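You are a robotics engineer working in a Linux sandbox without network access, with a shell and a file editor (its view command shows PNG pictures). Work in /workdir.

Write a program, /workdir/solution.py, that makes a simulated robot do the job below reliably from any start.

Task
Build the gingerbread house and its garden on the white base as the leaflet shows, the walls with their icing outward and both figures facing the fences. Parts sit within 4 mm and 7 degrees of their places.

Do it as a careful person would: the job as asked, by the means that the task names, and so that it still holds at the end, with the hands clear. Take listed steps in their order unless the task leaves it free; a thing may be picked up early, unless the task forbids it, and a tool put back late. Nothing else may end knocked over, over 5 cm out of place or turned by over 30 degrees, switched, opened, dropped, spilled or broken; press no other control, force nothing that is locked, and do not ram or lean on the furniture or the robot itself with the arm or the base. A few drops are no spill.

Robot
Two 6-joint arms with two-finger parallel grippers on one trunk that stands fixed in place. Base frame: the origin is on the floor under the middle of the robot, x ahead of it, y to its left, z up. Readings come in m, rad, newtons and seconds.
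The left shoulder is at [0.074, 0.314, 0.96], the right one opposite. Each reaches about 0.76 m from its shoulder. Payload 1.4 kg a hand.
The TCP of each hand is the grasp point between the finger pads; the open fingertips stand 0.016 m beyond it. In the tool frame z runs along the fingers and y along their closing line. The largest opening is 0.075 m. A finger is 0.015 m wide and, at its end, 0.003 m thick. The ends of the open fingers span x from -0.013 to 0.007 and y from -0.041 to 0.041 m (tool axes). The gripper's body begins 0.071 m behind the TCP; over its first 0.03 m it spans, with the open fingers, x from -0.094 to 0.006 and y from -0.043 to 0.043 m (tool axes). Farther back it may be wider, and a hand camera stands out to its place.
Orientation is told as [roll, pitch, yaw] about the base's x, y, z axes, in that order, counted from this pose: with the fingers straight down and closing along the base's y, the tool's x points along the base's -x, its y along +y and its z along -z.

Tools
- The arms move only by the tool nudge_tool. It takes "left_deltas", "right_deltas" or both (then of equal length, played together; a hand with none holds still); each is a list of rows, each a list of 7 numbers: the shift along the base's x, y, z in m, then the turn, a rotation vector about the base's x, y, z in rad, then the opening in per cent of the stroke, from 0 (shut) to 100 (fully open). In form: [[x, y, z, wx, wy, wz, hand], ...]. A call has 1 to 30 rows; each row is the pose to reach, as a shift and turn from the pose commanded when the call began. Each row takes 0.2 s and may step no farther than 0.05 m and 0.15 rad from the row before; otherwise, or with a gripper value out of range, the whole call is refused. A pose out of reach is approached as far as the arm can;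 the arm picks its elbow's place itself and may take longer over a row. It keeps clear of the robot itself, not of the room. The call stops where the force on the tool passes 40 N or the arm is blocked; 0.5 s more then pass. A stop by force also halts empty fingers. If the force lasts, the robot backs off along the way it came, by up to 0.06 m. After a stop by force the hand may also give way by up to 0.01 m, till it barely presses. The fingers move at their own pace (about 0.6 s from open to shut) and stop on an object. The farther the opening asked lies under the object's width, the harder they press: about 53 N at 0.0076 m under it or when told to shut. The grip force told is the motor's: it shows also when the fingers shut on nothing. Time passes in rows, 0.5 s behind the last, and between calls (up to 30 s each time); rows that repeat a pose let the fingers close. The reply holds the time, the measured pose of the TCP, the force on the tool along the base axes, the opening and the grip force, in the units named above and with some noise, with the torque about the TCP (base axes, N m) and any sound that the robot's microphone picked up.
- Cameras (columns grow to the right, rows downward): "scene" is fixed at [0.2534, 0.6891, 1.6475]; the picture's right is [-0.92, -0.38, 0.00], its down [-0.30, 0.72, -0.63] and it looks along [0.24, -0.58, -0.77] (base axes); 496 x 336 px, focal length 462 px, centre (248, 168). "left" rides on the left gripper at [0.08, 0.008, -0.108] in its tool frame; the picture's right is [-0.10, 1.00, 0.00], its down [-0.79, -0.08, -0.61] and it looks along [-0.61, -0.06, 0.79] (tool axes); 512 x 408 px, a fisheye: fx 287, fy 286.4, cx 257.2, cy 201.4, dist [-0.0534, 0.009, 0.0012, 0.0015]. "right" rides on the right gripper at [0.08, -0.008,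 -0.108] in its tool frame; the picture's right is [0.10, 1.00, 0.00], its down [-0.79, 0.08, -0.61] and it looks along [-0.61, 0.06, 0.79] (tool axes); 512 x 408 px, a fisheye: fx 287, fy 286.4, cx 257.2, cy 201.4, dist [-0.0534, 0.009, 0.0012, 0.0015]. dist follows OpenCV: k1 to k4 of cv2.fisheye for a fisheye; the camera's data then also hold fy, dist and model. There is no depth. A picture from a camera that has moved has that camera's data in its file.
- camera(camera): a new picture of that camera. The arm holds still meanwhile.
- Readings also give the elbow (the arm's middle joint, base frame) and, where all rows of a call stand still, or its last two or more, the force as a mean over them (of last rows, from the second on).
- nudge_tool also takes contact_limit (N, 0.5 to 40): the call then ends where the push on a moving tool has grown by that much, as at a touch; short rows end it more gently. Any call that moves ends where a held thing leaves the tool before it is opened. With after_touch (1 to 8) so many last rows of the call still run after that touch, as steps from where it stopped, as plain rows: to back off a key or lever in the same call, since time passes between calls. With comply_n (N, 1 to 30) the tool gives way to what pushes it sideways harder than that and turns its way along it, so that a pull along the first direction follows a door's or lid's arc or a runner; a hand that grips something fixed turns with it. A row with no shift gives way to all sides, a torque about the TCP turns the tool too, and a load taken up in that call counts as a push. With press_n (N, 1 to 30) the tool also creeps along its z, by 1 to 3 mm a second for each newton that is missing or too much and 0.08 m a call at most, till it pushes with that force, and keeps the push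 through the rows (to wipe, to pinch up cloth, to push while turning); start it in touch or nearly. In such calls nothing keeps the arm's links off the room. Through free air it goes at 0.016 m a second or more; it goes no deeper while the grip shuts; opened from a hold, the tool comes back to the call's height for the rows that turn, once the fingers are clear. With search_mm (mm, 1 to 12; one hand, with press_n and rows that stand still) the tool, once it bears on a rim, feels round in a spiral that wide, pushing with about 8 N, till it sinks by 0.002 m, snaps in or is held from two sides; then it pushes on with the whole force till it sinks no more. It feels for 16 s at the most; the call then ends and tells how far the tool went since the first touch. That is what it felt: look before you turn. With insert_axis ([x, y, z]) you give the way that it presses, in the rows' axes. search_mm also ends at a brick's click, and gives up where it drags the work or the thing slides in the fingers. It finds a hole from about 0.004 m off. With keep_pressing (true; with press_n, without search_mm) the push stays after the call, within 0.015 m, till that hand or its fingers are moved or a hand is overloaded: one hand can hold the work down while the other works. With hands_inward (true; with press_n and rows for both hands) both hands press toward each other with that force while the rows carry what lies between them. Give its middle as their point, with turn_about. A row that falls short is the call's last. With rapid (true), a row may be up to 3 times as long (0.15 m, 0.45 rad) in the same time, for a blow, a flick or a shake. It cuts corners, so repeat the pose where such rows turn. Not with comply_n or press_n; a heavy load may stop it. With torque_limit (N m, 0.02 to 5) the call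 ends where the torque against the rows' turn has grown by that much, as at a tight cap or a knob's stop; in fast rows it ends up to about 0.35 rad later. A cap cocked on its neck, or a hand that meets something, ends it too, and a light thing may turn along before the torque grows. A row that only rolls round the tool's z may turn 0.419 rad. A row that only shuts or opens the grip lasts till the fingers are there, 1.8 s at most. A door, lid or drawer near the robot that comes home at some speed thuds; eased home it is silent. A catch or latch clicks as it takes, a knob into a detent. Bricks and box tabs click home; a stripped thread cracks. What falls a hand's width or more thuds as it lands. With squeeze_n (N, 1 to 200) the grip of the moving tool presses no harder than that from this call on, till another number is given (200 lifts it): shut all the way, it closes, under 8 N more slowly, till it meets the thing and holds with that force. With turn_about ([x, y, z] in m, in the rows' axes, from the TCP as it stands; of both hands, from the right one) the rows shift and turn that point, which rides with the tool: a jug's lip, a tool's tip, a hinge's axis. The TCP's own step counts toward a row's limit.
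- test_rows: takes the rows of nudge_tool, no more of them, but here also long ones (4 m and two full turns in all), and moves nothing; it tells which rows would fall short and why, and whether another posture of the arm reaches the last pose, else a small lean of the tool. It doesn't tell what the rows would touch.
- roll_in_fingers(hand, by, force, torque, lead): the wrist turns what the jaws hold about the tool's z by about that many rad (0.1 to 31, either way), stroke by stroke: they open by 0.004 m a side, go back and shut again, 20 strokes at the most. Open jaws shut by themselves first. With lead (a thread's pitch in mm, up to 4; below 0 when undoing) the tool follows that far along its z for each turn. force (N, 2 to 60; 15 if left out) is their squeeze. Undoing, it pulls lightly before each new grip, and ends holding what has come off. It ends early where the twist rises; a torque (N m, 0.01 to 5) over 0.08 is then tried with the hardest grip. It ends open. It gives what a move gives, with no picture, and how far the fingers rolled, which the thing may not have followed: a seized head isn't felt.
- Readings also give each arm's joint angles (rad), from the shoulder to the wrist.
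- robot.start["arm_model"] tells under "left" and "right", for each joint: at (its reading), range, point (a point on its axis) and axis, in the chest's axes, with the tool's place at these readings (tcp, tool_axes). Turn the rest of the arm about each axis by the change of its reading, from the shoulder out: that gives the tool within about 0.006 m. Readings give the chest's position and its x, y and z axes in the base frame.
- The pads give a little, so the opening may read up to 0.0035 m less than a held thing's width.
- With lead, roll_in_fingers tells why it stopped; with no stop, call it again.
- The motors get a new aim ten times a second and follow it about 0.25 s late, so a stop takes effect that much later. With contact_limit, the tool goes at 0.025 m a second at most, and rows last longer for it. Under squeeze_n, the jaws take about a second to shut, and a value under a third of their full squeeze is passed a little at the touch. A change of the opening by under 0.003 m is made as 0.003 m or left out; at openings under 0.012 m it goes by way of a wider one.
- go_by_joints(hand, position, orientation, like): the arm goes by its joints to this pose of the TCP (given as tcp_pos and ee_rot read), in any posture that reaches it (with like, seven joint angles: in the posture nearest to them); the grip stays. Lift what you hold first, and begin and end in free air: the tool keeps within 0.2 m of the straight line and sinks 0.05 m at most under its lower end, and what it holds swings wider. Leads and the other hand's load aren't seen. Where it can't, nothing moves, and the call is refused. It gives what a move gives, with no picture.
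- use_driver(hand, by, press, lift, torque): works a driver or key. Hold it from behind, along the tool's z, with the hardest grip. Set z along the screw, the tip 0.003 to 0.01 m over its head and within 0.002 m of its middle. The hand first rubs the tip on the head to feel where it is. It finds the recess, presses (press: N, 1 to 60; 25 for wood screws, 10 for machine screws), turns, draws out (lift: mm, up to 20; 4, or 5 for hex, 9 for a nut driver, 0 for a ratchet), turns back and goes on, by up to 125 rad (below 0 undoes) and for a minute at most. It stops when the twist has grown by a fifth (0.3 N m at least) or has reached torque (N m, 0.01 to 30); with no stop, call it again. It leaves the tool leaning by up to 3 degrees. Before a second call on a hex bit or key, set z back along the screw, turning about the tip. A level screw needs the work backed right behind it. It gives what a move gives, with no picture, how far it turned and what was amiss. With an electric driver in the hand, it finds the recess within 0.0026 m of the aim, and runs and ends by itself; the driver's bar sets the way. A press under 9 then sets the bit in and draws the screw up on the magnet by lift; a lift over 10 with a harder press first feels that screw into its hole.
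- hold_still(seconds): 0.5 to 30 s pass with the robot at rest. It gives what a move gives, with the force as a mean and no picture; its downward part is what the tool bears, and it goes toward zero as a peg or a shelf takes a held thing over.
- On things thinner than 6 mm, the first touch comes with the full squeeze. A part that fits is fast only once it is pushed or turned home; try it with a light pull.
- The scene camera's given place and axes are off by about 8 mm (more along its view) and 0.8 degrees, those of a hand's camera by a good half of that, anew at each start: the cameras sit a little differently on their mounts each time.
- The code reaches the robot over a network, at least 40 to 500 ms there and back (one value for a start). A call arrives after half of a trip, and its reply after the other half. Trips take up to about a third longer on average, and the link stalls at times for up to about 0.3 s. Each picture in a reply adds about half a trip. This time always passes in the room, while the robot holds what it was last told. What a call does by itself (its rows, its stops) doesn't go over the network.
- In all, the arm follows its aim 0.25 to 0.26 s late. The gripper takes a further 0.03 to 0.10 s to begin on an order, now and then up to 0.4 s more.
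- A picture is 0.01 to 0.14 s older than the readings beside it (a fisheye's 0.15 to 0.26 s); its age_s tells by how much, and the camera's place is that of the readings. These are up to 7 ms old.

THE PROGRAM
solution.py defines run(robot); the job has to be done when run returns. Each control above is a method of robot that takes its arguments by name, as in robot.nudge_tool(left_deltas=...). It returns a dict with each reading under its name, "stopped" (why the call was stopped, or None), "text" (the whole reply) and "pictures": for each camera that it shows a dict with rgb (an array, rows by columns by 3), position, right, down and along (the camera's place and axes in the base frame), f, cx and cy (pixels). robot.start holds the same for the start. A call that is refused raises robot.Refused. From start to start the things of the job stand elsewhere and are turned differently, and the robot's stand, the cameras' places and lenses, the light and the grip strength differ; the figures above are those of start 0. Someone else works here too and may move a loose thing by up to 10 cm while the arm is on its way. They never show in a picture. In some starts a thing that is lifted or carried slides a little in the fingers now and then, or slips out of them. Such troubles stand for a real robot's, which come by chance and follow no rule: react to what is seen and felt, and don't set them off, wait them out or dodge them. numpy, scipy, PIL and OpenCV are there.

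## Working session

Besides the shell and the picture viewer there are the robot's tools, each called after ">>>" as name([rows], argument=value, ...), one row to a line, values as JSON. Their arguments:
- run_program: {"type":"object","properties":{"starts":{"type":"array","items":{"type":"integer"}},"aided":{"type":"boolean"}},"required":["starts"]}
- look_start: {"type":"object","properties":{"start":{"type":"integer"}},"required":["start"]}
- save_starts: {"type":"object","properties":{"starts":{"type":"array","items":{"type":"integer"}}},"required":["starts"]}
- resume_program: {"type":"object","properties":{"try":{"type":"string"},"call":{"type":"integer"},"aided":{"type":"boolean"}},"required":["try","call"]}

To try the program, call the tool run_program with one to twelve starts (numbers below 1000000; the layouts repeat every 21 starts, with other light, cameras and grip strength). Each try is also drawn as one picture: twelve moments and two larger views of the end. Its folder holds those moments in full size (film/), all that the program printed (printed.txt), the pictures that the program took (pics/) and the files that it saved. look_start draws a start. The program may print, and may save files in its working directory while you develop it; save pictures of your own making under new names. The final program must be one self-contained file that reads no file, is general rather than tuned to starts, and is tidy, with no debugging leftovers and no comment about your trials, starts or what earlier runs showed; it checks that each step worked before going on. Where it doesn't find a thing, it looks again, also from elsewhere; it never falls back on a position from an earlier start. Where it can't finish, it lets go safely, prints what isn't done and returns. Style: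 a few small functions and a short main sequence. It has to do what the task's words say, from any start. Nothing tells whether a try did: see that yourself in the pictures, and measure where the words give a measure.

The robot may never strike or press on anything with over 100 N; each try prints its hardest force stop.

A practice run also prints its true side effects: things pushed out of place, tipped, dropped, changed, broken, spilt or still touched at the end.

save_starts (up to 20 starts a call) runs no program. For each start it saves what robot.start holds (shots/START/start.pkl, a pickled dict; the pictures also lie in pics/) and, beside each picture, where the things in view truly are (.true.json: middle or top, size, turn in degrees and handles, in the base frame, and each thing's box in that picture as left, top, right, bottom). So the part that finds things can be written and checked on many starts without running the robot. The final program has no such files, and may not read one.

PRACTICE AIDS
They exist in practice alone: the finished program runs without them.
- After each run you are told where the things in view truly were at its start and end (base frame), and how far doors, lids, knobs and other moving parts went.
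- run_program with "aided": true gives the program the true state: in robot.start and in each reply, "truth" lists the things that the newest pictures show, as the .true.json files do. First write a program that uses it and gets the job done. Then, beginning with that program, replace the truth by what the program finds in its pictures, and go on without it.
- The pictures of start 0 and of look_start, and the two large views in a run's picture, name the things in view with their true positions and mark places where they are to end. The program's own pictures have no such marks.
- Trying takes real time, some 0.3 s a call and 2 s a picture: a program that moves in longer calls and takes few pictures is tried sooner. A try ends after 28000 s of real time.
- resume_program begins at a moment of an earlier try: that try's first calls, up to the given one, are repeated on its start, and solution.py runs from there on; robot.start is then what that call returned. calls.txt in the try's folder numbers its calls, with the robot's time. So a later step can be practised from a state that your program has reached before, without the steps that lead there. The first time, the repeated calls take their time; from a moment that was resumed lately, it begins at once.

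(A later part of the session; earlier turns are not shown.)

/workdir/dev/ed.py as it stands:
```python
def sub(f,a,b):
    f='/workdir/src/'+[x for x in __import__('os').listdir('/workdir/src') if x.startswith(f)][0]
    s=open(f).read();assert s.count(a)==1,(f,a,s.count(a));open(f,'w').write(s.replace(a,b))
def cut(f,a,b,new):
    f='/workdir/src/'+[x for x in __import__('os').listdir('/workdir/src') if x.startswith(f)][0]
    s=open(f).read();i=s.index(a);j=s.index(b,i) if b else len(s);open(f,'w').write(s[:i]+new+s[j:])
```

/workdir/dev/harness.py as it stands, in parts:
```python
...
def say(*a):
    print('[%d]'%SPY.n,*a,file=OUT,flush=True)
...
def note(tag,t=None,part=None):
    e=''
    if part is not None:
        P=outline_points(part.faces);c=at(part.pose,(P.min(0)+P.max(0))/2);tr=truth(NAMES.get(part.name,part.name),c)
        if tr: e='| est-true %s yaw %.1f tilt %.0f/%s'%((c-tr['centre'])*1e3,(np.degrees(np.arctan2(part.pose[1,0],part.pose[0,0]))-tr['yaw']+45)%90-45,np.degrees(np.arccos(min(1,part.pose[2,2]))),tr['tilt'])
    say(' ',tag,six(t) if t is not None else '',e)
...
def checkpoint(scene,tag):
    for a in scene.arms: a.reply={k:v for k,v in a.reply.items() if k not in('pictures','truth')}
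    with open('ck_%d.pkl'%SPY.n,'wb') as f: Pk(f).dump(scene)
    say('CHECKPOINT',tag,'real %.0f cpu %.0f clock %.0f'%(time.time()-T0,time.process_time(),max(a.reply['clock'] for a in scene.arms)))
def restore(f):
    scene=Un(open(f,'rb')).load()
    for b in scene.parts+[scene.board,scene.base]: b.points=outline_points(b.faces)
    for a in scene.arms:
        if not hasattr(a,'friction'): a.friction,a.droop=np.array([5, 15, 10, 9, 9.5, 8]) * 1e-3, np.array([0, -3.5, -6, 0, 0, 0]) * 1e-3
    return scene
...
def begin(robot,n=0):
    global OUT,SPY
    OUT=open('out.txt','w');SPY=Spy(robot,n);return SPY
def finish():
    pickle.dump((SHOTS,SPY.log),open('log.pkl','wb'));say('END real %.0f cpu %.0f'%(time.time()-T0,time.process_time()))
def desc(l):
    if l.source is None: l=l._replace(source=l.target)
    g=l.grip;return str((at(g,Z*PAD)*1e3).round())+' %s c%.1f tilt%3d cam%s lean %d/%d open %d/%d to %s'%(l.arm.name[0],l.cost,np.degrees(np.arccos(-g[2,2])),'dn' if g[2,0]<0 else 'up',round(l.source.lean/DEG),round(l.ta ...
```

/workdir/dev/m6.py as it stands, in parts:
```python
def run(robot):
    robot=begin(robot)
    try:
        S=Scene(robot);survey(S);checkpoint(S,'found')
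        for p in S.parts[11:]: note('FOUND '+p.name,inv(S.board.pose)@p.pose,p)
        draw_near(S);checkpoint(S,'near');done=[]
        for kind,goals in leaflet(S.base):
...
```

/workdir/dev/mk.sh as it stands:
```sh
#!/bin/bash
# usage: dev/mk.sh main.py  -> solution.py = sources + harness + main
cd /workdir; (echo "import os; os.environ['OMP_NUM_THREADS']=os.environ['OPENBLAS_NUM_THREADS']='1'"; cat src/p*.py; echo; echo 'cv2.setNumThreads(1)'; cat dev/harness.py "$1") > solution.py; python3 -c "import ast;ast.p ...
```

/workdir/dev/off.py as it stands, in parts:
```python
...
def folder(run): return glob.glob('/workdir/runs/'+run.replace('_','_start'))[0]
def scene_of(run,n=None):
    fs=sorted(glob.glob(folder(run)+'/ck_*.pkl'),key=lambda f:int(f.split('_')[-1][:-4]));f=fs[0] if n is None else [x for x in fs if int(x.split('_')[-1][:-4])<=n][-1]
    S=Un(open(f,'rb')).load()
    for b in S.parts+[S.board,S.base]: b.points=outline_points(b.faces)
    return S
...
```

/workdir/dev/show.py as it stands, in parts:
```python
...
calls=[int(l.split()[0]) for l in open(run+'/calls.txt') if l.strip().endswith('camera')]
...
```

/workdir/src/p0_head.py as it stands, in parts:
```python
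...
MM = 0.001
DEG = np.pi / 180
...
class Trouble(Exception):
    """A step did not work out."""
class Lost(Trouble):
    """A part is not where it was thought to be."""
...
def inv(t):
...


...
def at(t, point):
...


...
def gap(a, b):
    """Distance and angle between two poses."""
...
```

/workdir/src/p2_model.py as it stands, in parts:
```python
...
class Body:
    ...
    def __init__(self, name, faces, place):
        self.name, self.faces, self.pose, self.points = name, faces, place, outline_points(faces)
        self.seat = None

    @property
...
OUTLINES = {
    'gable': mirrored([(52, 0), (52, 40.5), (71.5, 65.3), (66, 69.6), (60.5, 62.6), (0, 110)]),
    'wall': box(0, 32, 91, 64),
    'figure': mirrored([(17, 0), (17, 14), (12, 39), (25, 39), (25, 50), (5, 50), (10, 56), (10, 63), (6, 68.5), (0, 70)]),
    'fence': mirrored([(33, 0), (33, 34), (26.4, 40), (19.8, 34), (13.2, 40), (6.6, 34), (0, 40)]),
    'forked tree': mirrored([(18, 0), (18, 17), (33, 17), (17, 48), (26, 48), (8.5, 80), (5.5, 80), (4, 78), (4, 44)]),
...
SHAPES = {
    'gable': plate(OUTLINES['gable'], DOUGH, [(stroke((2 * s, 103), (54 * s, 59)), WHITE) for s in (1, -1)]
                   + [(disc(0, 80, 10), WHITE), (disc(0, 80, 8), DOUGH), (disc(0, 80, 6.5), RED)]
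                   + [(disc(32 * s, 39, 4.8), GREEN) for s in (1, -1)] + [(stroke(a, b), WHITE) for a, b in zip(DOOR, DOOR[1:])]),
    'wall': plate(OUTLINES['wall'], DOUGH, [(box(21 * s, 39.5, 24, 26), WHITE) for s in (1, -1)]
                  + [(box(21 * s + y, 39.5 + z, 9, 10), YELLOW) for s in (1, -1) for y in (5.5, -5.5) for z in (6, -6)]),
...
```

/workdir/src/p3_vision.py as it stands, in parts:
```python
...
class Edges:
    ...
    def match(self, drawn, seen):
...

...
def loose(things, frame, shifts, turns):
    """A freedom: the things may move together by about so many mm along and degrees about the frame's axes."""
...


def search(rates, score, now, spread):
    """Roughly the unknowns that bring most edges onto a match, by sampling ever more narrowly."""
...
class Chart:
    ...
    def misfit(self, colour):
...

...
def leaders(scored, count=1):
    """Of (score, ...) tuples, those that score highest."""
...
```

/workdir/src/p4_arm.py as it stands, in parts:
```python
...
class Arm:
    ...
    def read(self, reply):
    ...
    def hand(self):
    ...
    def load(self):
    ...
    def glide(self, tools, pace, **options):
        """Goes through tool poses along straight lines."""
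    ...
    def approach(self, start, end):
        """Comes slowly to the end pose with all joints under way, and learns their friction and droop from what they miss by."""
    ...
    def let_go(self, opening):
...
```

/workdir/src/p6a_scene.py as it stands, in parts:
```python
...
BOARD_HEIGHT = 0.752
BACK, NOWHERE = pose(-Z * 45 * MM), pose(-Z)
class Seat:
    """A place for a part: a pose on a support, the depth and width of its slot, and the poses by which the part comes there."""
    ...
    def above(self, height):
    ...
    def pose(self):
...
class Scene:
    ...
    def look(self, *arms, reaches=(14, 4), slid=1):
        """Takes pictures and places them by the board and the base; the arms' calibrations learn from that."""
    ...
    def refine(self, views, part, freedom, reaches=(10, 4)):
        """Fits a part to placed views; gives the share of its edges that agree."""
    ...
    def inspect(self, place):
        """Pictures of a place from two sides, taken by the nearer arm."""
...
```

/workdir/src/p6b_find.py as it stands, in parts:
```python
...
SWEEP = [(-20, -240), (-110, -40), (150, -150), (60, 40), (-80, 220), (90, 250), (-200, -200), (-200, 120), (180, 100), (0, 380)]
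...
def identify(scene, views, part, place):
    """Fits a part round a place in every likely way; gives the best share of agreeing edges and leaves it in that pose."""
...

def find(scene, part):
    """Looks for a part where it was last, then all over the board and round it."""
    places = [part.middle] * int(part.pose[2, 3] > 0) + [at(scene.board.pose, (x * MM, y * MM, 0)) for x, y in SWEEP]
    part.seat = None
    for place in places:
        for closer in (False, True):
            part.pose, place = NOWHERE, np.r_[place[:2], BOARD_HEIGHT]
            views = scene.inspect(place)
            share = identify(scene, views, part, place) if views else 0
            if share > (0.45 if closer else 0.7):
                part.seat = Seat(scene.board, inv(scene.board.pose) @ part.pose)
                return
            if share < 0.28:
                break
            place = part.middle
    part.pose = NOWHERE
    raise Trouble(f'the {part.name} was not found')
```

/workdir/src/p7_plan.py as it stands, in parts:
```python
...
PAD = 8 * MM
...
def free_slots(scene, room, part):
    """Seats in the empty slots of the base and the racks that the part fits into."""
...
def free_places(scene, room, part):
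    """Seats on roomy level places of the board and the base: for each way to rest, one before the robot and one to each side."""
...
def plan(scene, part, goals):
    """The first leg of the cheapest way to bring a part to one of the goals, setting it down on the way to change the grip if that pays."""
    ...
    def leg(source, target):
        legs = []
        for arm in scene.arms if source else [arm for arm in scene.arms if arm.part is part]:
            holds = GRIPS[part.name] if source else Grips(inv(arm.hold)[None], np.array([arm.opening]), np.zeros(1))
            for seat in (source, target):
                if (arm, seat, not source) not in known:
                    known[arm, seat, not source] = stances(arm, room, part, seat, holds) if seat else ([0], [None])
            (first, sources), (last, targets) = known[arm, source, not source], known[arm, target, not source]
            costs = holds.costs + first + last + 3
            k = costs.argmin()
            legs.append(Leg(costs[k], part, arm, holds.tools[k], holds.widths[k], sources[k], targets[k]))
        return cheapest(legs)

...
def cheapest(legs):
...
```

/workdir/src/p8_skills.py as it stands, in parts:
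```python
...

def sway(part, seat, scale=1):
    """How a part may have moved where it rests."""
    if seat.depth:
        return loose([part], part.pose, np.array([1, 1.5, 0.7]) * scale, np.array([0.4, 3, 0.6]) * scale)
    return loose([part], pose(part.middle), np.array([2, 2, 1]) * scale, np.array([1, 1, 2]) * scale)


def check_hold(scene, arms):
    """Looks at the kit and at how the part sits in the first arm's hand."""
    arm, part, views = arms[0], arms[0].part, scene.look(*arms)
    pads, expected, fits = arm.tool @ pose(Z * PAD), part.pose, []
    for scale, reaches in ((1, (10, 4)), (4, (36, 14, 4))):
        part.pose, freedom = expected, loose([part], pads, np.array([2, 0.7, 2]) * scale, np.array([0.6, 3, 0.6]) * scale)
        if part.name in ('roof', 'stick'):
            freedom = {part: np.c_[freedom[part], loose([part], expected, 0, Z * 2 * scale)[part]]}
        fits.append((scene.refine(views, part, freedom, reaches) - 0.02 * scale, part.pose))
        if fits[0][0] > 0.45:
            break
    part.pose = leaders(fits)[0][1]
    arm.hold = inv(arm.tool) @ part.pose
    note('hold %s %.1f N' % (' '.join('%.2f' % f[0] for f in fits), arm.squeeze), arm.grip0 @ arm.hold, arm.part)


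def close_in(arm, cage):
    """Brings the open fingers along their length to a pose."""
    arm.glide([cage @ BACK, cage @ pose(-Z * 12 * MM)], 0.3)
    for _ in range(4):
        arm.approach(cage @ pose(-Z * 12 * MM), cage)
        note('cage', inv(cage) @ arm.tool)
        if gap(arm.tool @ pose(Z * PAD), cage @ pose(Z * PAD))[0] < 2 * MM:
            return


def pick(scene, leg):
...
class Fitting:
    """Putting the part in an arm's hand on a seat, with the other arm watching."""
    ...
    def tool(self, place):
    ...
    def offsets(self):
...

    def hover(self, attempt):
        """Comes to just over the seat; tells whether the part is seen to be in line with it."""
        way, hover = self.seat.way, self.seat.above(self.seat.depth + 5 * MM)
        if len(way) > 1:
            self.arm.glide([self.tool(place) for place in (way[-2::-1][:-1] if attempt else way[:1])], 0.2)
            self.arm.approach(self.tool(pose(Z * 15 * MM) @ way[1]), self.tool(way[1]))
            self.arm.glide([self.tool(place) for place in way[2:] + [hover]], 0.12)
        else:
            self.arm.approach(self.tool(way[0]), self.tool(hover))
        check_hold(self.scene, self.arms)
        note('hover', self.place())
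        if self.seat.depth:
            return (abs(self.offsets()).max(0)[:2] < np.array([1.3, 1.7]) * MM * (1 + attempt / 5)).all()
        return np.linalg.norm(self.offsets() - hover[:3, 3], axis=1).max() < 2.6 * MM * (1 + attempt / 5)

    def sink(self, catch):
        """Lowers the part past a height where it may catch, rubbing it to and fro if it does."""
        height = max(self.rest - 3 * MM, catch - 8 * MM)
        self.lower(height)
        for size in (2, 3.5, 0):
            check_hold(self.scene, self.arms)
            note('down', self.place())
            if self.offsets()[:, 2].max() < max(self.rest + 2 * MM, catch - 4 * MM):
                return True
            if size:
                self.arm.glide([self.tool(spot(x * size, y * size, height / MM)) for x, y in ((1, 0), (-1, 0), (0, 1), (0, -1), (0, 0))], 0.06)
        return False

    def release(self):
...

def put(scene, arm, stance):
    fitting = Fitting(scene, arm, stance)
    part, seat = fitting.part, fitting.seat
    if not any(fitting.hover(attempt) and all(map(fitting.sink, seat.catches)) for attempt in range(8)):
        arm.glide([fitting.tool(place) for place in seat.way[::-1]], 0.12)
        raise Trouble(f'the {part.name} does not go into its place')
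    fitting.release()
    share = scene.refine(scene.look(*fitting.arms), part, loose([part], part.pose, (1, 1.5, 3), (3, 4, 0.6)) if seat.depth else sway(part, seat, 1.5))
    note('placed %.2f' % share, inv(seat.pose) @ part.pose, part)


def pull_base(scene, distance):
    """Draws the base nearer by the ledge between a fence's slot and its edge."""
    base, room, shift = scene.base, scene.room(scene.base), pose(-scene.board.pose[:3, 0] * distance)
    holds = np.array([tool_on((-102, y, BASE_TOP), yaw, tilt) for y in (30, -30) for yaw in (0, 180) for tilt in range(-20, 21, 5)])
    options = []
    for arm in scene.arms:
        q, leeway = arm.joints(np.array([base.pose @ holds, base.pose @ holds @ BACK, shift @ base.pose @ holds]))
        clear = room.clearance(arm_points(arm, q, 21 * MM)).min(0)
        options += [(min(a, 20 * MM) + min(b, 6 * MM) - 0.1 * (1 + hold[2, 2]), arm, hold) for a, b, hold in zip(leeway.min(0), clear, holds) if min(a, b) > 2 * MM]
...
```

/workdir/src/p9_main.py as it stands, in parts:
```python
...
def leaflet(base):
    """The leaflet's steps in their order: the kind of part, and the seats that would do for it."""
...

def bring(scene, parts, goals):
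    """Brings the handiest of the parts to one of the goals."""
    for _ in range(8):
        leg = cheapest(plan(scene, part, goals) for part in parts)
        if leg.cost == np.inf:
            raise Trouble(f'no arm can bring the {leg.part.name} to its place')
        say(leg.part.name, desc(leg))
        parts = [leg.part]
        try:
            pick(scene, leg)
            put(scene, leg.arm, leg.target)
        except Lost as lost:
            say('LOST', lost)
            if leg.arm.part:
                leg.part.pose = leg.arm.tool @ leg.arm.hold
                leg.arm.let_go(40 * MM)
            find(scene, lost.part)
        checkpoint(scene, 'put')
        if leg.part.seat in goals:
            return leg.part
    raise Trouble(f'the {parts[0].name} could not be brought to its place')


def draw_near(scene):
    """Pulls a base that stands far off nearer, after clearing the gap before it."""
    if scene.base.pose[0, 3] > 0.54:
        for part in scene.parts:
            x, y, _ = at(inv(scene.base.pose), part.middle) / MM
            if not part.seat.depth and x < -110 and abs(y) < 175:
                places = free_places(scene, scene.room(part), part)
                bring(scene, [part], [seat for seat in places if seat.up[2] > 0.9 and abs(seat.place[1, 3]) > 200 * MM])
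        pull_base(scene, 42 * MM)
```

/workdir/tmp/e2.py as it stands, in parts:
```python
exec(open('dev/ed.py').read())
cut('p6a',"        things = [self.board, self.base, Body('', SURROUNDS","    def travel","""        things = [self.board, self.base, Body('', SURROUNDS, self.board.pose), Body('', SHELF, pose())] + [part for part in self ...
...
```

```bash
cd /workdir; grep -h "placed\|rest \|^\[[0-9]*\] [a-z]" runs/032_start11/out.txt | cut -c1-150
```

```text
[39] gable [ 0.  0. 80.] l c3.6 tilt 29 camup lean 0/0 open 27/27 to [84.  0.]
[42]   rest 0.53 [ 0.5  0.3 -0. ] [-0.   0.2 -0.2] | est-true [-0.7  1.  -0. ] yaw 0.4 tilt 0/0
[101]   placed 0.56 [ 0.3 -0.1 -2.6] [ 0.1 -0.3  0.1] | est-true [ 3.   1.6 -2.6] yaw 0.8 tilt 0/0
[101] gable [ 0.  0. 80.] l c3.0 tilt 20 camdn lean 0/0 open 27/27 to [-14.   0.]
[105]   rest 0.32 [ 1.1  0.4 -0.2] [-0.1 -0.1 -0.3] | est-true [-0.3  1.6 -0.2] yaw 0.3 tilt 0/0
[196]   placed 0.71 [ 1.1 -0.1 -0.8] [ 0.  -0.6 -0.1] | est-true [ 1.3  0.4 -0.8] yaw 0.5 tilt 1/0
[196] wall [  0. -16.  52.] l c3.4 tilt 29 camdn lean 0/0 open 27/27 to [ 35. -44.]
[199]   rest 0.55 [ 0.1 -0.1 -0.2] [ 0.1 -1.  -0. ] | est-true [-1.8 -0.1 -0.2] yaw 0.6 tilt 1/0
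[261]   placed 0.82 [ 0.2  0.6 -0.1] [-0.2 -0.  -0.1] | est-true [ 2.9  0.1 -0.1] yaw 0.7 tilt 0/0
[261] wall [ 0.  0. 52.] l c3.0 tilt 20 camdn lean 0/0 open 27/27 to [35. 44.]
[264]   rest 0.46 [-0.6 -0.9 -0.2] [ 0.1 -0.7  0. ] | est-true [-2.3 -1.4 -0.2] yaw 0.6 tilt 1/0
[509] roof [ 0.  0. 18.] r c3.5 tilt 48 camdn lean 0/0 open 39/39 to [35. 30.]
[512]   rest 0.81 [-0.2  1.3  0.6] [-0.3 -0.7 -0.3] | est-true [ 3.8  1.7 -0. ] yaw 0.3 tilt 1/0
[543]   placed 0.38 [-5.4  1.4 -1.6] [-1.4 -0.  -0.6] | est-true [ 1.6 -0.8 -0.4] yaw 0.1 tilt 40/40
[543] roof [ 0.  0. 18.] r c3.0 tilt  3 camdn lean 0/0 open 39/39 to [ 35. -30.]
[546]   rest 0.87 [ 0.4 -0.4 -0.5] [-0.1  0.1  0.1] | est-true [ 4.6 -0.4 -1.2] yaw 0.7 tilt 0/0
[572]   placed 0.80 [ 1.2 -1.2 -2.5] [ 1.6 -0.3 -0.2] | est-true [ 2.2  1.5 -1. ] yaw 0.3 tilt 40/40
[572] chimney [ 0.  0. 25.] l c3.4 tilt 36 camdn lean 0/0 open 46/46 to [35.  0.]
[576]   rest 0.81 [-0.6  1.1 -0.3] [-0.  -0.2 -0.6] | est-true [ 4.3 -2.9 -0.5] yaw -0.9 tilt 1/0
[611]   placed 0.63 [0.8 0.7 1.1] [ 0.2  0.6 -0.5] | est-true [1.9 0.1 0.3] yaw 0.2 tilt 1/0
[611] forked tree [  0. -12.  54.] r c3.0 tilt  9 camdn lean 0/0 open 27/27 to [  40. -114.]
[614]   rest 0.53 [ 0.   0.1 -0. ] [0.  0.2 0. ] | est-true [ 3.  -1.2 -0. ] yaw 0.6 tilt 0/0
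[641]   placed 0.74 [0.5 0.5 0.9] [0.4 0.3 0.2] | est-true [3.8 0.8 0.9] yaw 0.9 tilt 0/0
[641] pointed tree [ 0. 18. 53.] l c4.8 tilt 50 camdn lean 0/0 open 27/27 to [  40. -114.]
[644]   rest 0.72 [-0.1 -0.1  0.1] [ 0.  -0.  -0.2] | est-true [ 3.7 -1.4  0.1] yaw 0.4 tilt 0/0
[748]   placed 0.55 [0.3 0.6 1.1] [ 0.4  0.2 -0. ] | est-true [3.2 1.  1.1] yaw 0.6 tilt 0/0
[748] figure [ 0.  0. 45.] r c3.1 tilt 24 camdn lean 0/0 open 27/27 to [ -45. -114.]
[752]   rest 0.49 [-0.1 -1.1 -0.3] [ 0.1 -0.4 -0. ] | est-true [-1.2 -2.2 -0.3] yaw 0.5 tilt 0/0
[878]   placed 0.63 [1.  0.  0.2] [0.8 0.7 0.1] | est-true [3.7 0.5 0.2] yaw 1.2 tilt 1/0
[878] figure [ 0.  0. 45.] l c3.0 tilt 15 camdn lean 0/0 open 27/27 to [  0. 112.]
[882]   rest 0.37 [ 0.2 -0.9  0.1] [ 0.1 -0.9 -0.1] | est-true [-1.9 -2.   0.1] yaw 0.4 tilt 1/0
[906]   placed 0.65 [0.4 0.3 0.3] [-0.1  0.3 -0.2] | est-true [1.  1.2 0.3] yaw 0.4 tilt 0/0
[906] stick [ 0.  0. 52.] r c3.0 tilt 20 camdn lean 0/0 open 32/32 to [-85. 120.]
[909]   rest 0.30 [0.1 0.  0.1] [ 0.  1. -0.] | est-true [ 4.9 -0.6  0. ] yaw 0.6 tilt 1/0
[1056]   placed 0.53 [ 0.2  0.5 -6.4] [-0.4 -1.  -0. ] | est-true [-0.7  0.2 -6.4] yaw 1.8 tilt 1/0
[1056] fence [ 0.  0. 28.] l c3.4 tilt  0 camdn lean 0/0 open 27/27 to [-90.  52.]
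[1060]   rest 0.81 [ 0.1 -0.5  0.1] [ 0.  0. -0.] | est-true [ 0.8 -1.8  0.1] yaw 0.5 tilt 0/0
[1082]   placed 0.50 [ 0.1 -0.4 -1.2] [0.5 1.  0.1] | est-true [ 1.5  0.6 -1.2] yaw -0.2 tilt 1/0
[1082] fence [ 0.  0. 28.] r c3.4 tilt  0 camdn lean 0/0 open 27/27 to [-90. -52.]
[1085]   rest 0.57 [ 0.  -0.5  0.1] [0.  1.1 0. ] | est-true [ 2.2 -1.8  0.1] yaw 0.6 tilt 1/0
[1113]   placed 0.47 [ 0.1 -0.  -1.8] [-0.   1.4 -0. ] | est-true [ 2.9 -0.  -1.8] yaw 0.7 tilt 1/0
```

```bash
cd /workdir; cat > tmp/e3.py <<'E'
exec(open('dev/ed.py').read())
cut('p8',"def check_hold(","def close_in(",'''def check_hold(scene, arms):
    """Looks at the kit and at how the part sits in the first arm's hand. A held roof shows a little narrower along the grip's line."""
    arm, part, views = arms[0], arms[0].part, scene.look(*arms)
    pads, expected, fits = arm.tool @ pose(Z * PAD), part.pose, []
    squashed = np.eye(4) - 0.006 * arm.squeeze * (part.name == 'roof') * np.pad(np.outer(arm.hold[1, :3], arm.hold[1, :3]), (0, 1))
    for scale, reaches in ((1, (10, 4)), (4, (36, 14, 4))):
        part.pose, freedom = expected @ squashed, loose([part], pads, np.array([2, 0.7, 2]) * scale, np.array([0.6, 3, 0.6]) * scale)
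        if part.name in ('roof', 'stick'):
            freedom = {part: np.c_[freedom[part], loose([part], expected, 0, Z * 2 * scale)[part]]}
        fits.append((scene.refine(views, part, freedom, reaches) - 0.02 * scale, part.pose @ np.linalg.inv(squashed)))
        if fits[0][0] > 0.45:
            break
    part.pose = leaders(fits)[0][1]
    arm.hold = inv(arm.tool) @ part.pose
    note('hold %s %.1f N' % (' '.join('%.2f' % f[0] for f in fits), arm.squeeze), arm.grip0 @ arm.hold, arm.part)


''')
cut('p8',"    def hover(","    def sink(",'''    def in_line(self, slack):
        if self.seat.depth:
            return (abs(self.offsets()).max(0)[:2] < np.array([1.3, 1.7]) * MM * slack).all()
        return np.linalg.norm(self.offsets() - self.seat.up * HOVER, axis=1).max() < 2.6 * MM * slack

    def hover(self, attempt):
        """Comes to just over the seat; tells whether the part is seen to be in line with it."""
        way, hover = self.seat.way, self.seat.above(self.seat.depth + HOVER)
        if len(way) > 1:
            self.arm.glide([self.tool(place) for place in (way[-2::-1][:-1] if attempt else way[:1])], 0.2)
            self.arm.approach(self.tool(pose(Z * 15 * MM) @ way[1]), self.tool(way[1]))
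            self.arm.glide([self.tool(place) for place in way[2:] + [hover]], 0.12)
        else:
            for higher in (HOVER * (not attempt), 0, 0):
                self.arm.approach(self.tool(way[0]), self.tool(self.seat.above(higher) @ hover))
                if not higher and self.in_line(1):
                    break
        check_hold(self.scene, self.arms)
        note('hover', self.place())
        return self.in_line(1 + attempt / 5)

''')
sub('p8',"def sway(","HOVER = 5 * MM\n\n\ndef sway(")
cut('p8',"def put(","def pull_base(",'''def misfit(part, seat):
    """How far a part lies from a seat, as a share of what is allowed; it can't lie deeper than the seat."""
    shift = part.middle - at(seat.pose @ inv(part.pose), part.middle)
    return max(np.linalg.norm(np.maximum(shift, (-1, -1, 0))) / (4 * MM), gap(part.pose, seat.pose)[1] / (7 * DEG))


def verify(scene, part, views):
    """Checks that a part sits on its seat, in doubt from two more sides; if it doesn't, its seat becomes the place where it is."""
    seat = part.seat
    for scale, reaches in ((1.5, (10, 4)), (4, (24, 10, 4))):
        part.pose = seat.pose
        share = scene.refine(views or scene.inspect(part.middle), part, sway(part, seat, scale, 2), reaches)
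        note('placed %.2f off %.2f' % (share, misfit(part, seat)), inv(seat.pose) @ part.pose, part)
        if share > 0.35 and misfit(part, seat) < 0.75:
            return
        views = None
    if share < 0.35:
        raise Lost(part)
    place = seat.place if seat.depth else inv(seat.support.pose) @ part.pose
    part.seat = Seat(seat.support, place, seat.depth / MM, seat.width / MM, seat.way if seat.depth else ())


def put(scene, arm, stance):
    fitting = Fitting(scene, arm, stance)
    part, seat = fitting.part, fitting.seat
    if not any(fitting.hover(attempt) and all(map(fitting.sink, seat.catches)) for attempt in range(8)):
        arm.glide([fitting.tool(place) for place in seat.way[::-1]], 0.12)
        raise Trouble(f'the {part.name} does not go into its place')
    fitting.release()
    verify(scene, part, scene.look(*fitting.arms))


''')
cut('p8',"def sway(","def check_hold(",'''def sway(part, seat, scale=1, rise=0.7):
    """How a part may have moved where it rests."""
    if seat.depth:
        return loose([part], part.pose, np.array([1, 1.5, rise]) * scale, np.array([rise / 1.5, 3, 0.6]) * scale)
    return loose([part], pose(part.middle), np.array([2, 2, 1]) * scale, np.array([1, 1, 2]) * scale)


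''')
cut('p9',"def bring(","def draw_near(",'''def recover(scene, leg, lost):
    """After a mishap: sets down a part that is still held, or clears the hand and looks for the part."""
    arm, part = leg.arm, leg.part
    if arm.part and not lost:
        room = scene.room()
        stop = plan(scene, part, free_slots(scene, room, part) or free_places(scene, room, part))
        if stop.cost == np.inf:
            raise Trouble(f'there is no place to set the {part.name} down')
        return put(scene, arm, stop.target)
    if arm.part:
        part.pose = arm.tool @ arm.hold
        arm.let_go(leg.width + 20 * MM)
    arm.glide([arm.tool @ BACK], 0.2)
    find(scene, part, [leg.source.seat, leg.target.seat])


def bring(scene, parts, goals):
    """Brings the handiest of the parts to one of the goals, in as many legs as it takes."""
    for _ in range(10):
        leg = cheapest(plan(scene, part, goals) for part in parts)
        if leg.cost == np.inf:
            raise Trouble(f'no arm can bring the {leg.part.name} to its place')
        say(leg.part.name, desc(leg))
        parts = [leg.part]
        try:
            pick(scene, leg)
            put(scene, leg.arm, leg.target)
        except Trouble as trouble:
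            say('MISHAP', trouble)
            leg.part.mishaps += 1
            recover(scene, leg, isinstance(trouble, Lost))
        checkpoint(scene, 'put')
        if leg.part.seat in goals:
            return leg.part
    raise Trouble(f'the {parts[0].name} could not be brought to its place')


''')
sub('p2',"        self.seat = None\n","        self.seat, self.mishaps = None, 0\n")
sub('p7',"costs = holds.costs + first + last + 3","costs = holds.costs + first + last + 3 + scene.luck.uniform(0, min(part.mishaps, 2), len(holds.costs))")
cut('p6b',"def find(",None,'''def find(scene, part, seats=()):
    """Looks for a part in the given slots, then where it was last, then all over the board and round it."""
    places = [part.middle] * int(part.pose[2, 3] > 0) + [at(scene.board.pose, (x * MM, y * MM, 0)) for x, y in SWEEP]
    part.seat = None
    for seat in (seat for seat in seats if seat.depth):
        part.pose = seat.pose
        share = scene.refine(scene.inspect(part.middle), part, sway(part, seat, 2), (14, 4))
        note('in slot %.2f' % share, inv(seat.pose) @ part.pose, part)
        if share > 0.45:
            part.seat = seat
            return
    for place in places:
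        for closer in (False, True):
            part.pose, place = NOWHERE, np.r_[place[:2], BOARD_HEIGHT]
            views = scene.inspect(place)
            share = identify(scene, views, part, place) if views else 0
            if share > (0.45 if closer else 0.7) + 0.15 * (part.name in OUTLINES):
                part.seat = Seat(scene.board, inv(scene.board.pose) @ part.pose)
                return
            if share < 0.28:
                break
            place = part.middle
    part.pose = NOWHERE
    raise Trouble(f'the {part.name} was not found')
''')
E
python3 tmp/e3.py; grep -n "mishaps" dev/harness.py; sed -i "s/    for b in scene.parts+\[scene.board,scene.base\]: b.points=outline_points(b.faces)/    for b in scene.parts+[scene.board,scene.base]: b.points=outline_points(b.faces);b.mishaps=getattr(b,'mishaps',0)/" dev/harness.py; sed -i "s/for b in S.parts+\[S.board,S.base\]: b.points=outline_points(b.faces)/for b in S.parts+[S.board,S.base]: b.points=outline_points(b.faces);b.mishaps=0/" dev/off.py; cat tmp/t2.py
```

```text
exec(open('/workdir/dev/pl.py').read())
for s in map(int,sys.argv[1:]):
    S=setup(s);out=[];done=[];t0=time.time()
    for kind,goals in leaflet(S.base):
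        C=[p for p in S.parts if p.name==kind and p not in done]
        for _ in range(3):
            l=cheapest(plan(S,p,goals) for p in C)
            if l.cost==np.inf: out.append('FAIL '+kind);l.part.seat=goals[0];l.part.pose=goals[0].pose;break
            if l.cost>(7.6 if kind[0]=='p' else 4.5): out.append(desc(l))
            C=[l.part];l.part.seat=l.target.seat;l.part.pose=l.part.seat.pose
            if l.part.seat in goals: break
        done.append(l.part)
    print(s,ORG[s],'%.0fs'%(time.time()-t0),' '.join(out),flush=True)
```

```bash
cd /workdir; cat > dev/m7.py <<'E'
def run(robot):
    robot=begin(robot,39)
    try:
        S=restore('/workdir/runs/032_start11/ck_39.pkl');done=[]
        for p in S.parts: p.faces=SHAPES[p.name]
        for kind,goals in leaflet(S.base)[:7]:
            try: done.append(bring(S,[p for p in S.parts if p.name==kind and p not in done],goals))
            except Trouble as e:
                say('TROUBLE',e)
                if any(a.part for a in S.arms): break
    except Exception: say(traceback.format_exc())
    finally: finish()
E
dev/mk.sh dev/m7.py
```

```text
(no output)
```

>>> resume_program(try="032_start11", call=39, aided=true)

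```text
start 11: the program ran to its end; ended at 628 s after 216 calls; force stops 0; side effects: none; picture: runs/035_start11/film.png
truly, at the start (base frame, m): gingerbread gable middle [0.535, 0.245, 0.807], turned -90.0 degrees; gingerbread wall middle [0.425, 0.245, 0.784], turned -90.0 degrees; gingerbread roof panel middle [0.437, -0.248, 0.764], turned 0.0 degrees; gingerbread figure middle [0.31, 0.287, 0.787], turned -90.0 degrees; wafer fence middle [0.28, 0.055, 0.772], turned -90.0 degrees; gingerbread gable middle [0.48, 0.245, 0.807], turned -90.0 degrees; gingerbread wall middle [0.37, 0.245, 0.784], turned -90.0 degrees; gingerbread roof panel middle [0.567, -0.23, 0.764], turned -71.0 degrees; gingerbread figure middle [0.31, 0.203, 0.787], turned -90.0 degrees; wafer fence middle [0.28, -0.055, 0.772], turned -90.0 degrees; chocolate chimney middle [0.344, -0.194, 0.772], turned 81.0 degrees; forked tree half middle [0.28, -0.165, 0.792], turned -90.0 degrees; pointed tree half middle [0.28, -0.268, 0.799], turned -90.0 degrees; peppermint stick middle [0.35, -0.285, 0.787], turned -90.0 degrees; pastry board middle [0.42, 0.0, 0.754], turned -90.0 degrees; grooved house base middle [0.46, 0.0, 0.763], turned -90.0 degrees
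truly, at the end (base frame, m): gingerbread gable middle [0.445, 0.0, 0.815], turned -90.0 degrees; gingerbread wall middle [0.495, -0.045, 0.792], turned 0.0 degrees; gingerbread roof panel middle [0.494, -0.037, 0.854], turned -90.0 degrees; gingerbread figure middle [0.31, 0.287, 0.787], turned -90.0 degrees; wafer fence middle [0.28, 0.055, 0.772], turned -90.0 degrees; gingerbread gable middle [0.544, 0.0, 0.815], turned 90.0 degrees; gingerbread wall middle [0.495, 0.044, 0.792], turned 180.0 degrees; gingerbread roof panel middle [0.497, 0.038, 0.854], turned -90.0 degrees; gingerbread figure middle [0.31, 0.203, 0.787], turned -90.0 degrees; wafer fence middle [0.28, -0.055, 0.772], turned -90.0 degrees; chocolate chimney middle [0.495, 0.0, 0.888], turned 90.0 degrees; forked tree half middle [0.28, -0.165, 0.792], turned -90.0 degrees; pointed tree half middle [0.28, -0.268, 0.799], turned -90.0 degrees; peppermint stick middle [0.35, -0.285, 0.787], turned -90.0 degrees; grooved house base middle [0.46, 0.0, 0.763], turned -90.0 degrees; pastry board middle [0.42, 0.0, 0.754], turned -90.0 degrees
truly, parts that move: linen top drawer slides from 0 (shut) to 230 (open) mm: -0 at the start, -0 to -0 on the way, -0 at the end
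```

```bash
cd /workdir; grep -v "cage\|look" runs/035*/out.txt | cut -c1-150
```

```text
[39] gable [ 0.  0. 80.] l c3.6 tilt 29 camup lean 0/0 open 27/27 to [84.  0.]
[44]   rest 0.51 [ 0.5 -0.3 -0. ] [ 0.   0.  -0.1] | est-true [-0.8  0.3 -0. ] yaw 0.5 tilt 0/0
[49]   pinch 27.0 > 6.8 mm 3.4 N 1.0 s  
[50]   lifted 6.8 mm 4.0 N  
[55]   hold 0.58 3.6 N [ 0.6 -0.3 -1.8] [-0.6  0.4 -0.8] | est-true [ 3.   2.1 -1.5] yaw -0.1 tilt 1/1
[59]   hold 0.53 4.1 N [ 0.3  1.1 -1.2] [ 0.6  0.6 -1.1] | est-true [ 2.5  0.8 -1.8] yaw -0.4 tilt 1/1
[59]   hover [-0.2 -2.8 21.2] [ 0.8  0.3 -0. ] 
[62]   hold 0.51 3.7 N [-0.2  0.3 -1.5] [ 0.3  0.9 -1.1] | est-true [ 2.7  1.2 -2.3] yaw -0.3 tilt 1/0
[62]   hover [-1.3 -1.7 17.7] [-0.6  0.3  0. ] 
[65]   hold 0.54 4.0 N [-0.3  1.3 -2. ] [ 1.   0.9 -1.2] | est-true [ 2.8  1.  -2.8] yaw -0.5 tilt 1/0
[65]   down [-1.6 -0.4  6.2] [ 0.3  0.5 -0.2] 
[66]   home [-1.6  0.7 -0.6] [ 0.6  0.5 -0.2] 
[70]   placed 0.59 off 0.12 [-0.1 -0.2 -2.7] [ 0.3 -0.1  0. ] | est-true [ 2.9  1.4 -2.7] yaw 0.7 tilt 0/0
[70] CHECKPOINT put real 80 cpu 13 clock 189
[70] gable [ 0.  0. 80.] l c3.0 tilt 20 camdn lean 0/0 open 27/27 to [-14.   0.]
[77]   rest 0.37 [ 0.5  0.7 -0. ] [-0.1  0.6 -0. ] | est-true [-0.3  2.  -0. ] yaw 0.5 tilt 1/0
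[81]   pinch 27.0 > 6.8 mm 3.9 N 1.0 s  
[82]   lifted 6.8 mm 3.5 N  
[86]   hold 0.74 3.9 N [ 0.8 -2.2 -1.7] [-0.1 -0.4 -0.3] | est-true [ 1.2  0.2 -0.8] yaw 0.5 tilt 0/1
[90]   hold 0.71 3.9 N [ 0.7 -2.  -1.4] [-0.1 -0.3 -0.4] | est-true [ 1.1 -0.6 -0.5] yaw 0.3 tilt 0/0
[90]   hover [-0.1  0.4 19.5] [-0.2  0.1 -0.1] 
[93]   hold 0.70 3.9 N [ 2.4 -1.8 -2.4] [ 0.3 -0.8 -0.5] | est-true [ 2.6  0.3 -1.3] yaw 0.3 tilt 0/0
[93]   down [1.7 0.5 7.7] [ 0.1 -0.4 -0.1] 
[94]   home [ 2.3  1.5 -0.8] [ 0.1 -0.5  0. ] 
[98]   placed 0.81 off 0.10 [ 0.8  0.  -1.5] [-0.1 -0.5 -0.5] | est-true [ 2.3  0.1 -1.5] yaw -0.1 tilt 0/0
[98] CHECKPOINT put real 150 cpu 23 clock 253
[98] wall [  0. -16.  52.] l c3.4 tilt 29 camdn lean 0/0 open 27/27 to [ 35. -44.]
[104]   rest 0.54 [-0.2 -0.  -0.1] [ 0.1 -1.   0.1] | est-true [-2.   0.  -0.1] yaw 0.7 tilt 1/0
[107]   pinch 27.0 > 6.8 mm 3.8 N 1.0 s  
[108]   lifted 6.8 mm 3.0 N  
[112]   hold 0.72 3.5 N [ 0.9 -0.   0.7] [-0.6  0.1 -0.8] | est-true [2.3 0.  0.1] yaw 0.5 tilt 1/0
[118]   hold 0.71 3.7 N [ 0.8 -1.5  1.8] [-1.  -0.1 -0.6] | est-true [ 3.3  1.1 -1.2] yaw 0.8 tilt 0/0
[118]   hover [ 0.4 -0.7 18.9] [-0.4 -0.2  0.1] 
[121]   hold 0.79 3.5 N [ 0.9 -1.1  0.6] [-1.5 -0.2 -0.6] | est-true [ 2.6 -0.2 -0.1] yaw 0.8 tilt 1/1
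[121]   down [-0.  -0.5  4. ] [-1.  -0.3  0.1] 
[122]   home [-0.8 -1.7  0.7] [-1.1 -0.2  0.1] 
[126]   placed 0.84 off 0.12 [ 0.4 -0.5 -0.5] [-0.5 -0.7 -0.2] | est-true [ 2.9 -0.4 -0.5] yaw 0.5 tilt 1/0
[126] CHECKPOINT put real 226 cpu 40 clock 324
[126] wall [ 0.  0. 52.] l c3.0 tilt 20 camdn lean 0/0 open 27/27 to [35. 44.]
[131]   rest 0.45 [-0.6 -0.4 -0.1] [ 0.1 -0.7 -0.1] | est-true [-2.3 -0.9 -0.1] yaw 0.5 tilt 1/0
[137]   pinch 27.0 > 6.8 mm 3.9 N 1.0 s  
[138]   lifted 6.8 mm 3.8 N  
[142]   hold 0.40 0.33 3.6 N [-1.   0.  -1.3] [-0.3  0.1 -0.4] | est-true [2.7 0.4 0.5] yaw 1.0 tilt 0/0
[148]   hold 0.47 3.9 N [-1.8 -0.9 -1.4] [-1.4  0.6 -0. ] | est-true [ 1.6  0.9 -0.4] yaw 1.0 tilt 1/0
[148]   hover [-0.8  0.6 17.6] [-1.   0.5  0.3] 
[151]   hold 0.45 3.6 N [-1.8 -0.9 -1. ] [-1.4  0.7  0.1] | est-true [ 0.8  0.  -0.5] yaw 1.1 tilt 1/0
[151]   down [-1.3 -0.1  7.5] [-0.9  0.6  0.5] 
[152]   home [-0.6  0.   1. ] [-1.   0.5  0.4] 
[156]   placed 0.52 off 0.16 [-0.2  0.2  0.4] [-0.6  0.  -0.1] | est-true [2.  0.6 0.4] yaw 0.7 tilt 1/0
[156] CHECKPOINT put real 330 cpu 52 clock 398
[156] roof [ 0.  0. 18.] r c3.5 tilt 48 camdn lean 0/0 open 40/40 to [35. 30.]
[161]   rest 0.83 [0.6 1.2 0.5] [-0.6 -0.2  0.1] | est-true [ 4.7  1.9 -0.2] yaw 0.7 tilt 0/0
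[165]   pinch 40.0 > 18.7 mm 3.9 N 1.1 s  
[166] STOPPED stopped in row 6 (right hand): the held thing left the tool; the commanded pose is now the measured one
[166] MISHAP the roof is lost
[172]   guess 0.95 [ 106.5 -230.6   -0.1] [-0.6 -0.  17. ] | est-true [ 4.1  1.  -0.1] yaw 0.6 tilt 1/0
[172] CHECKPOINT put real 379 cpu 62 clock 443
[172] roof [ 0.  0. 18.] r c4.2 tilt 48 camdn lean 0/0 open 40/40 to [35. 30.]
[176]   rest 0.88 [0.3 0.4 0.3] [ 0.2 -0.3 -0.1] | est-true [4.2 1.4 0.1] yaw 0.5 tilt 0/0
[179]   pinch 40.0 > 18.7 mm 4.1 N 1.0 s  
[180]   lifted 18.7 mm 3.0 N  
[184]   hold 0.62 3.5 N [-1.7 -0.9  0.8] [-0.1  0.7  0.4] | est-true [ 0.4 -0.7 -0.5] yaw -0.6 tilt 38/37
[188]   hold 0.68 2.9 N [-1.3 -0.7  0.7] [-0.1 -0.1  0.3] | est-true [ 0.1 -0.7 -0.4] yaw 0.9 tilt 38/38
[188]   hover [-0.8 -3.7  2.9] [ 0.  -0.6  0.1] 
[189]   home [ 0.3  1.9 -1.2] [ 0.2 -0.8 -0.1] 
[193]   placed 0.74 off 0.43 [ 1.7  0.7 -1.5] [-2.3 -0.  -0.2] | est-true [-0.3 -0.7  0. ] yaw 0.3 tilt 40/40
[193] CHECKPOINT put real 428 cpu 68 clock 485
[193] roof [ 0.  0. 18.] r c3.0 tilt  3 camdn lean 0/0 open 40/40 to [ 35. -30.]
[198]   rest 0.94 [ 0.2 -0.7 -0.6] [0.1 0.1 0.1] | est-true [ 5.  -0.6 -1.3] yaw 0.7 tilt 0/0
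[201]   pinch 40.0 > 18.7 mm 3.8 N 1.0 s  
[202]   lifted 18.7 mm 4.2 N  
[207]   hold 0.95 4.0 N [ 0.1 -0.2 -0.5] [-0.1 -0.4 -0.5] | est-true [ 2.5  1.3 -1.2] yaw 2.1 tilt 37/37
[212]   hold 0.91 3.5 N [-0.   0.1  0. ] [-0.  -0.3 -0.6] | est-true [ 2.1  1.3 -0.3] yaw 0.9 tilt 38/38
[212]   hover [2.9 3.2 6.1] [ 0.1  0.5 -0. ] 
[215]   hold 0.93 3.3 N [ 0.1 -0.2 -0.4] [-0.4 -0.3 -0.6] | est-true [ 2.8  1.5 -0.9] yaw 0.6 tilt 37/37
[215]   hover [-0.5  3.3  2.6] [-0.6  0.  -0.1] 
[216]   home [ 0.  -0.5  0. ] [-0.8 -0.3  0.1] 
[220]   placed 0.94 off 0.26 [-0.3 -1.9 -2.3] [ 1.8 -0.   0. ] | est-true [ 3.   0.8 -1.3] yaw 0.6 tilt 40/40
[220] CHECKPOINT put real 502 cpu 77 clock 544
[220] chimney [ 0.  0. 25.] l c3.4 tilt 36 camdn lean 0/0 open 46/46 to [35.  0.]
[227]   rest 0.88 [-1.   0.7  0.1] [0.2 0.1 0.2] | est-true [ 4.7 -2.5 -0.2] yaw -0.0 tilt 1/0
[231]   pinch 45.8 > 25.5 mm 10.5 N 1.8 s  
[232]   lifted 25.5 mm 10.8 N  
[236]   hold 0.43 0.39 10.8 N [-0.3  1.1  1.9] [ 1.3  0.1 -0.1] | est-true [ 1.6 -1.   0.5] yaw 0.6 tilt 2/1
[240]   hold 0.37 0.32 10.8 N [-0.4  0.4  1.5] [ 0.   0.1 -0.1] | est-true [ 2.2  0.1 -0.5] yaw 0.7 tilt 1/2
[240]   hover [ 1.3 -2.3  3.3] [-1.4 -0.3  0. ] 
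[245]   hold 0.34 0.28 11.2 N [-1.   0.4 -0.6] [ 2.7  0.2 -0.2] | est-true [ 3.   0.2 -2.5] yaw 0.6 tilt 2/1
[245]   hover [ 0.4 -1.3  1.3] [ 2.4  0.  -0.1] 
[250]   hold 0.34 0.29 10.6 N [-1.5 -0.8 -0.3] [ 2.8  0.3 -0.3] | est-true [ 3.1  1.8 -2.6] yaw 0.7 tilt 0/3
[250]   hover [ 0.2 -2.   2.2] [-0.1 -0.3  0. ] 
[251]   home [-2.1 -1.6  3.1] [0.2 0.1 0.1] 
[255]   placed 0.72 off 0.35 [-0.5 -0.3  1.2] [ 0.6  0.3 -0.5] | est-true [1.8 0.4 0.4] yaw 0.2 tilt 1/0
[255] CHECKPOINT put real 619 cpu 89 clock 627
[255] END real 619 cpu 89
```

```bash
cd /workdir; cat > dev/calls.py <<'E'
# usage: calls.py run from to
exec(open('/workdir/dev/off.py').read())
SH,LOG=pickle.load(open(folder(sys.argv[1])+'/log.pkl','rb'))
for n,kw,r in LOG:
    if int(sys.argv[2])<=n<=int(sys.argv[3]):
        a='left' if 'left_deltas' in kw else 'right';d=kw.get(a+'_deltas',[[0]*7])
        print(n,a[0],len(d),'ask %.1f'%(d[-1][6]*.75),np.array(r[a+'_tcp_pos'])*1e3,r[a+'_wrist_force'],'%.1f mm %.1f N t %.1f'%(r[a+'_opening']*1e3,r[a+'_grip_force'],r['clock']),(r['stopped'] or '')[:70],r.get('sound',''),[l for l in r['text'].split('\n') if 'sound' in l or 'hear' in l])
E
python3 dev/calls.py 035_11 164 168; python3 dev/calls.py 035_11 178 181;  python3 dev/show.py 035_11 1 3 161r 183r 184r
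```

```text
164 r 8 ask 40.0 [ 566.3 -234.5  773.1] [1.8, 0.1, -1.4] 40.0 mm 0.1 N t 425.6   []
165 r 1 ask 18.3 [ 566.3 -233.7  773.1] [0.9, 0.1, -0.3] 18.7 mm 3.9 N t 426.7   []
166 r 6 ask 18.3 [ 564.8 -232.9  798.7] [-3.5, -1.0, -1.2] 17.9 mm 0.1 N t 428.3 stopped in row 6 (right hand): the held thing left the tool; the comma  []
167 r 1 ask 40.0 [ 565.2 -233.1  799.2] [1.7, 0.1, -0.5] 40.0 mm 0.1 N t 429.1   []
168 r 13 ask 40.0 [ 544.6 -257.2  829.7] [-0.1, 0.5, -0.1] 40.0 mm 0.0 N t 432.3   []
178 r 8 ask 40.0 [ 565.8 -232.3  772.8] [0.5, -0.3, -1.4] 40.0 mm 0.0 N t 456.9   []
179 r 1 ask 18.3 [ 565.7 -232.6  772.6] [1.3, -0.9, -0.1] 18.7 mm 4.1 N t 457.9   []
180 r 6 ask 18.3 [ 562.4 -233.3  794.8] [-1.8, -0.5, -1.2] 18.7 mm 3.0 N t 459.7   []
181 r 20 ask 18.3 [488.8  42.3 890.3] [-2.0, -2.1, -0.4] 18.7 mm 3.5 N t 464.9   []
```

View /workdir/tmp/m.png

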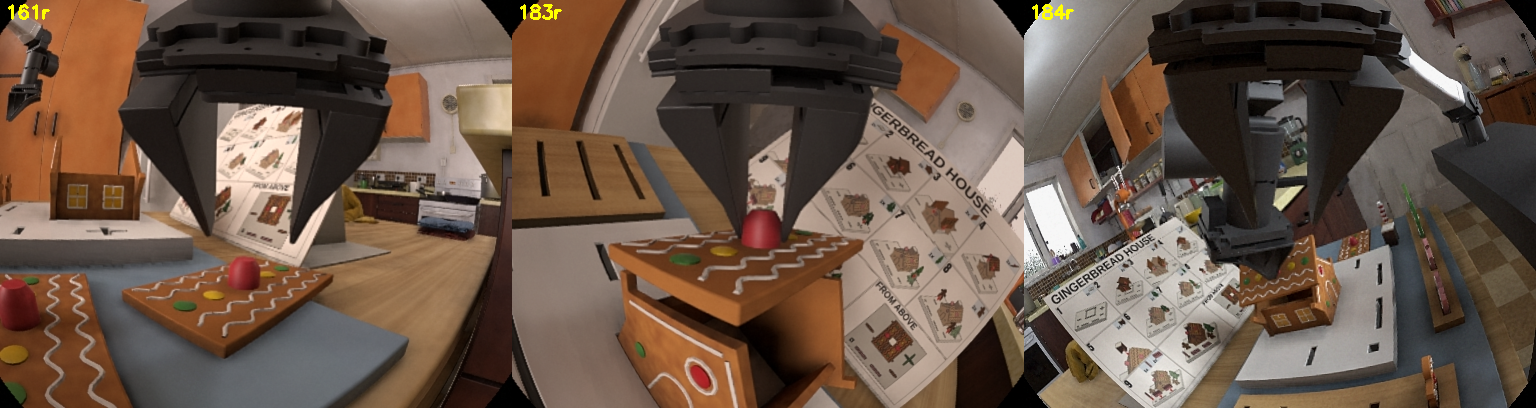

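```bash
cd /workdir; dev/mk.sh dev/m6.py; cat > dev/sum.py <<'E'
# usage: sum.py run  ; short summary of each start of a run
import sys,glob,re
for d in sorted(glob.glob('/workdir/runs/%s*'%sys.argv[1].replace('_','_start'))):
    try: L=open(d+'/out.txt').read().split('\n')
    except Exception: print(d,'no out');continue
    st=int(d.split('start')[1]);ck=[l for l in L if 'CHECKPOINT' in l]
    print('==',d.split('/')[-1],'layout',st%21,'legs',sum('CHECKPOINT put' in l for l in L),'hovers',sum(' hover ' in l for l in L),ck[-1].split('CHECKPOINT')[1] if ck else '')
    cur=''
    for i,l in enumerate(L):
        m=re.match(r'\[\d+\] ([a-z ]+) \[',l)
        if m: cur=m[1]
        p=re.search(r'pinch .* > ([\d.]+) mm ([\d.]+) N ([\d.]+) s',l);o=re.search(r'placed ([\d.]+) off ([\d.]+)',l)
        if any(k in l for k in('MISHAP','TROUBLE','Error','NOT DONE')) or 'STOPPED' in l and 'left the tool' not in l or p and (float(p[2])<2.6 or float(p[2])>6.5 and float(p[1])<20 and cur not in('stick','chimney')) or o and (float(o[1])<=.35 or float(o[2])>=.75): print('   ',cur,l[:130])
E
(while true; do free -m | awk 'NR==2{print $3}'; uptime | awk -F'average:' '{print $2}'; sleep 120; done > tmp/load.txt 2>&1 &)
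```

```text
(no output)
```

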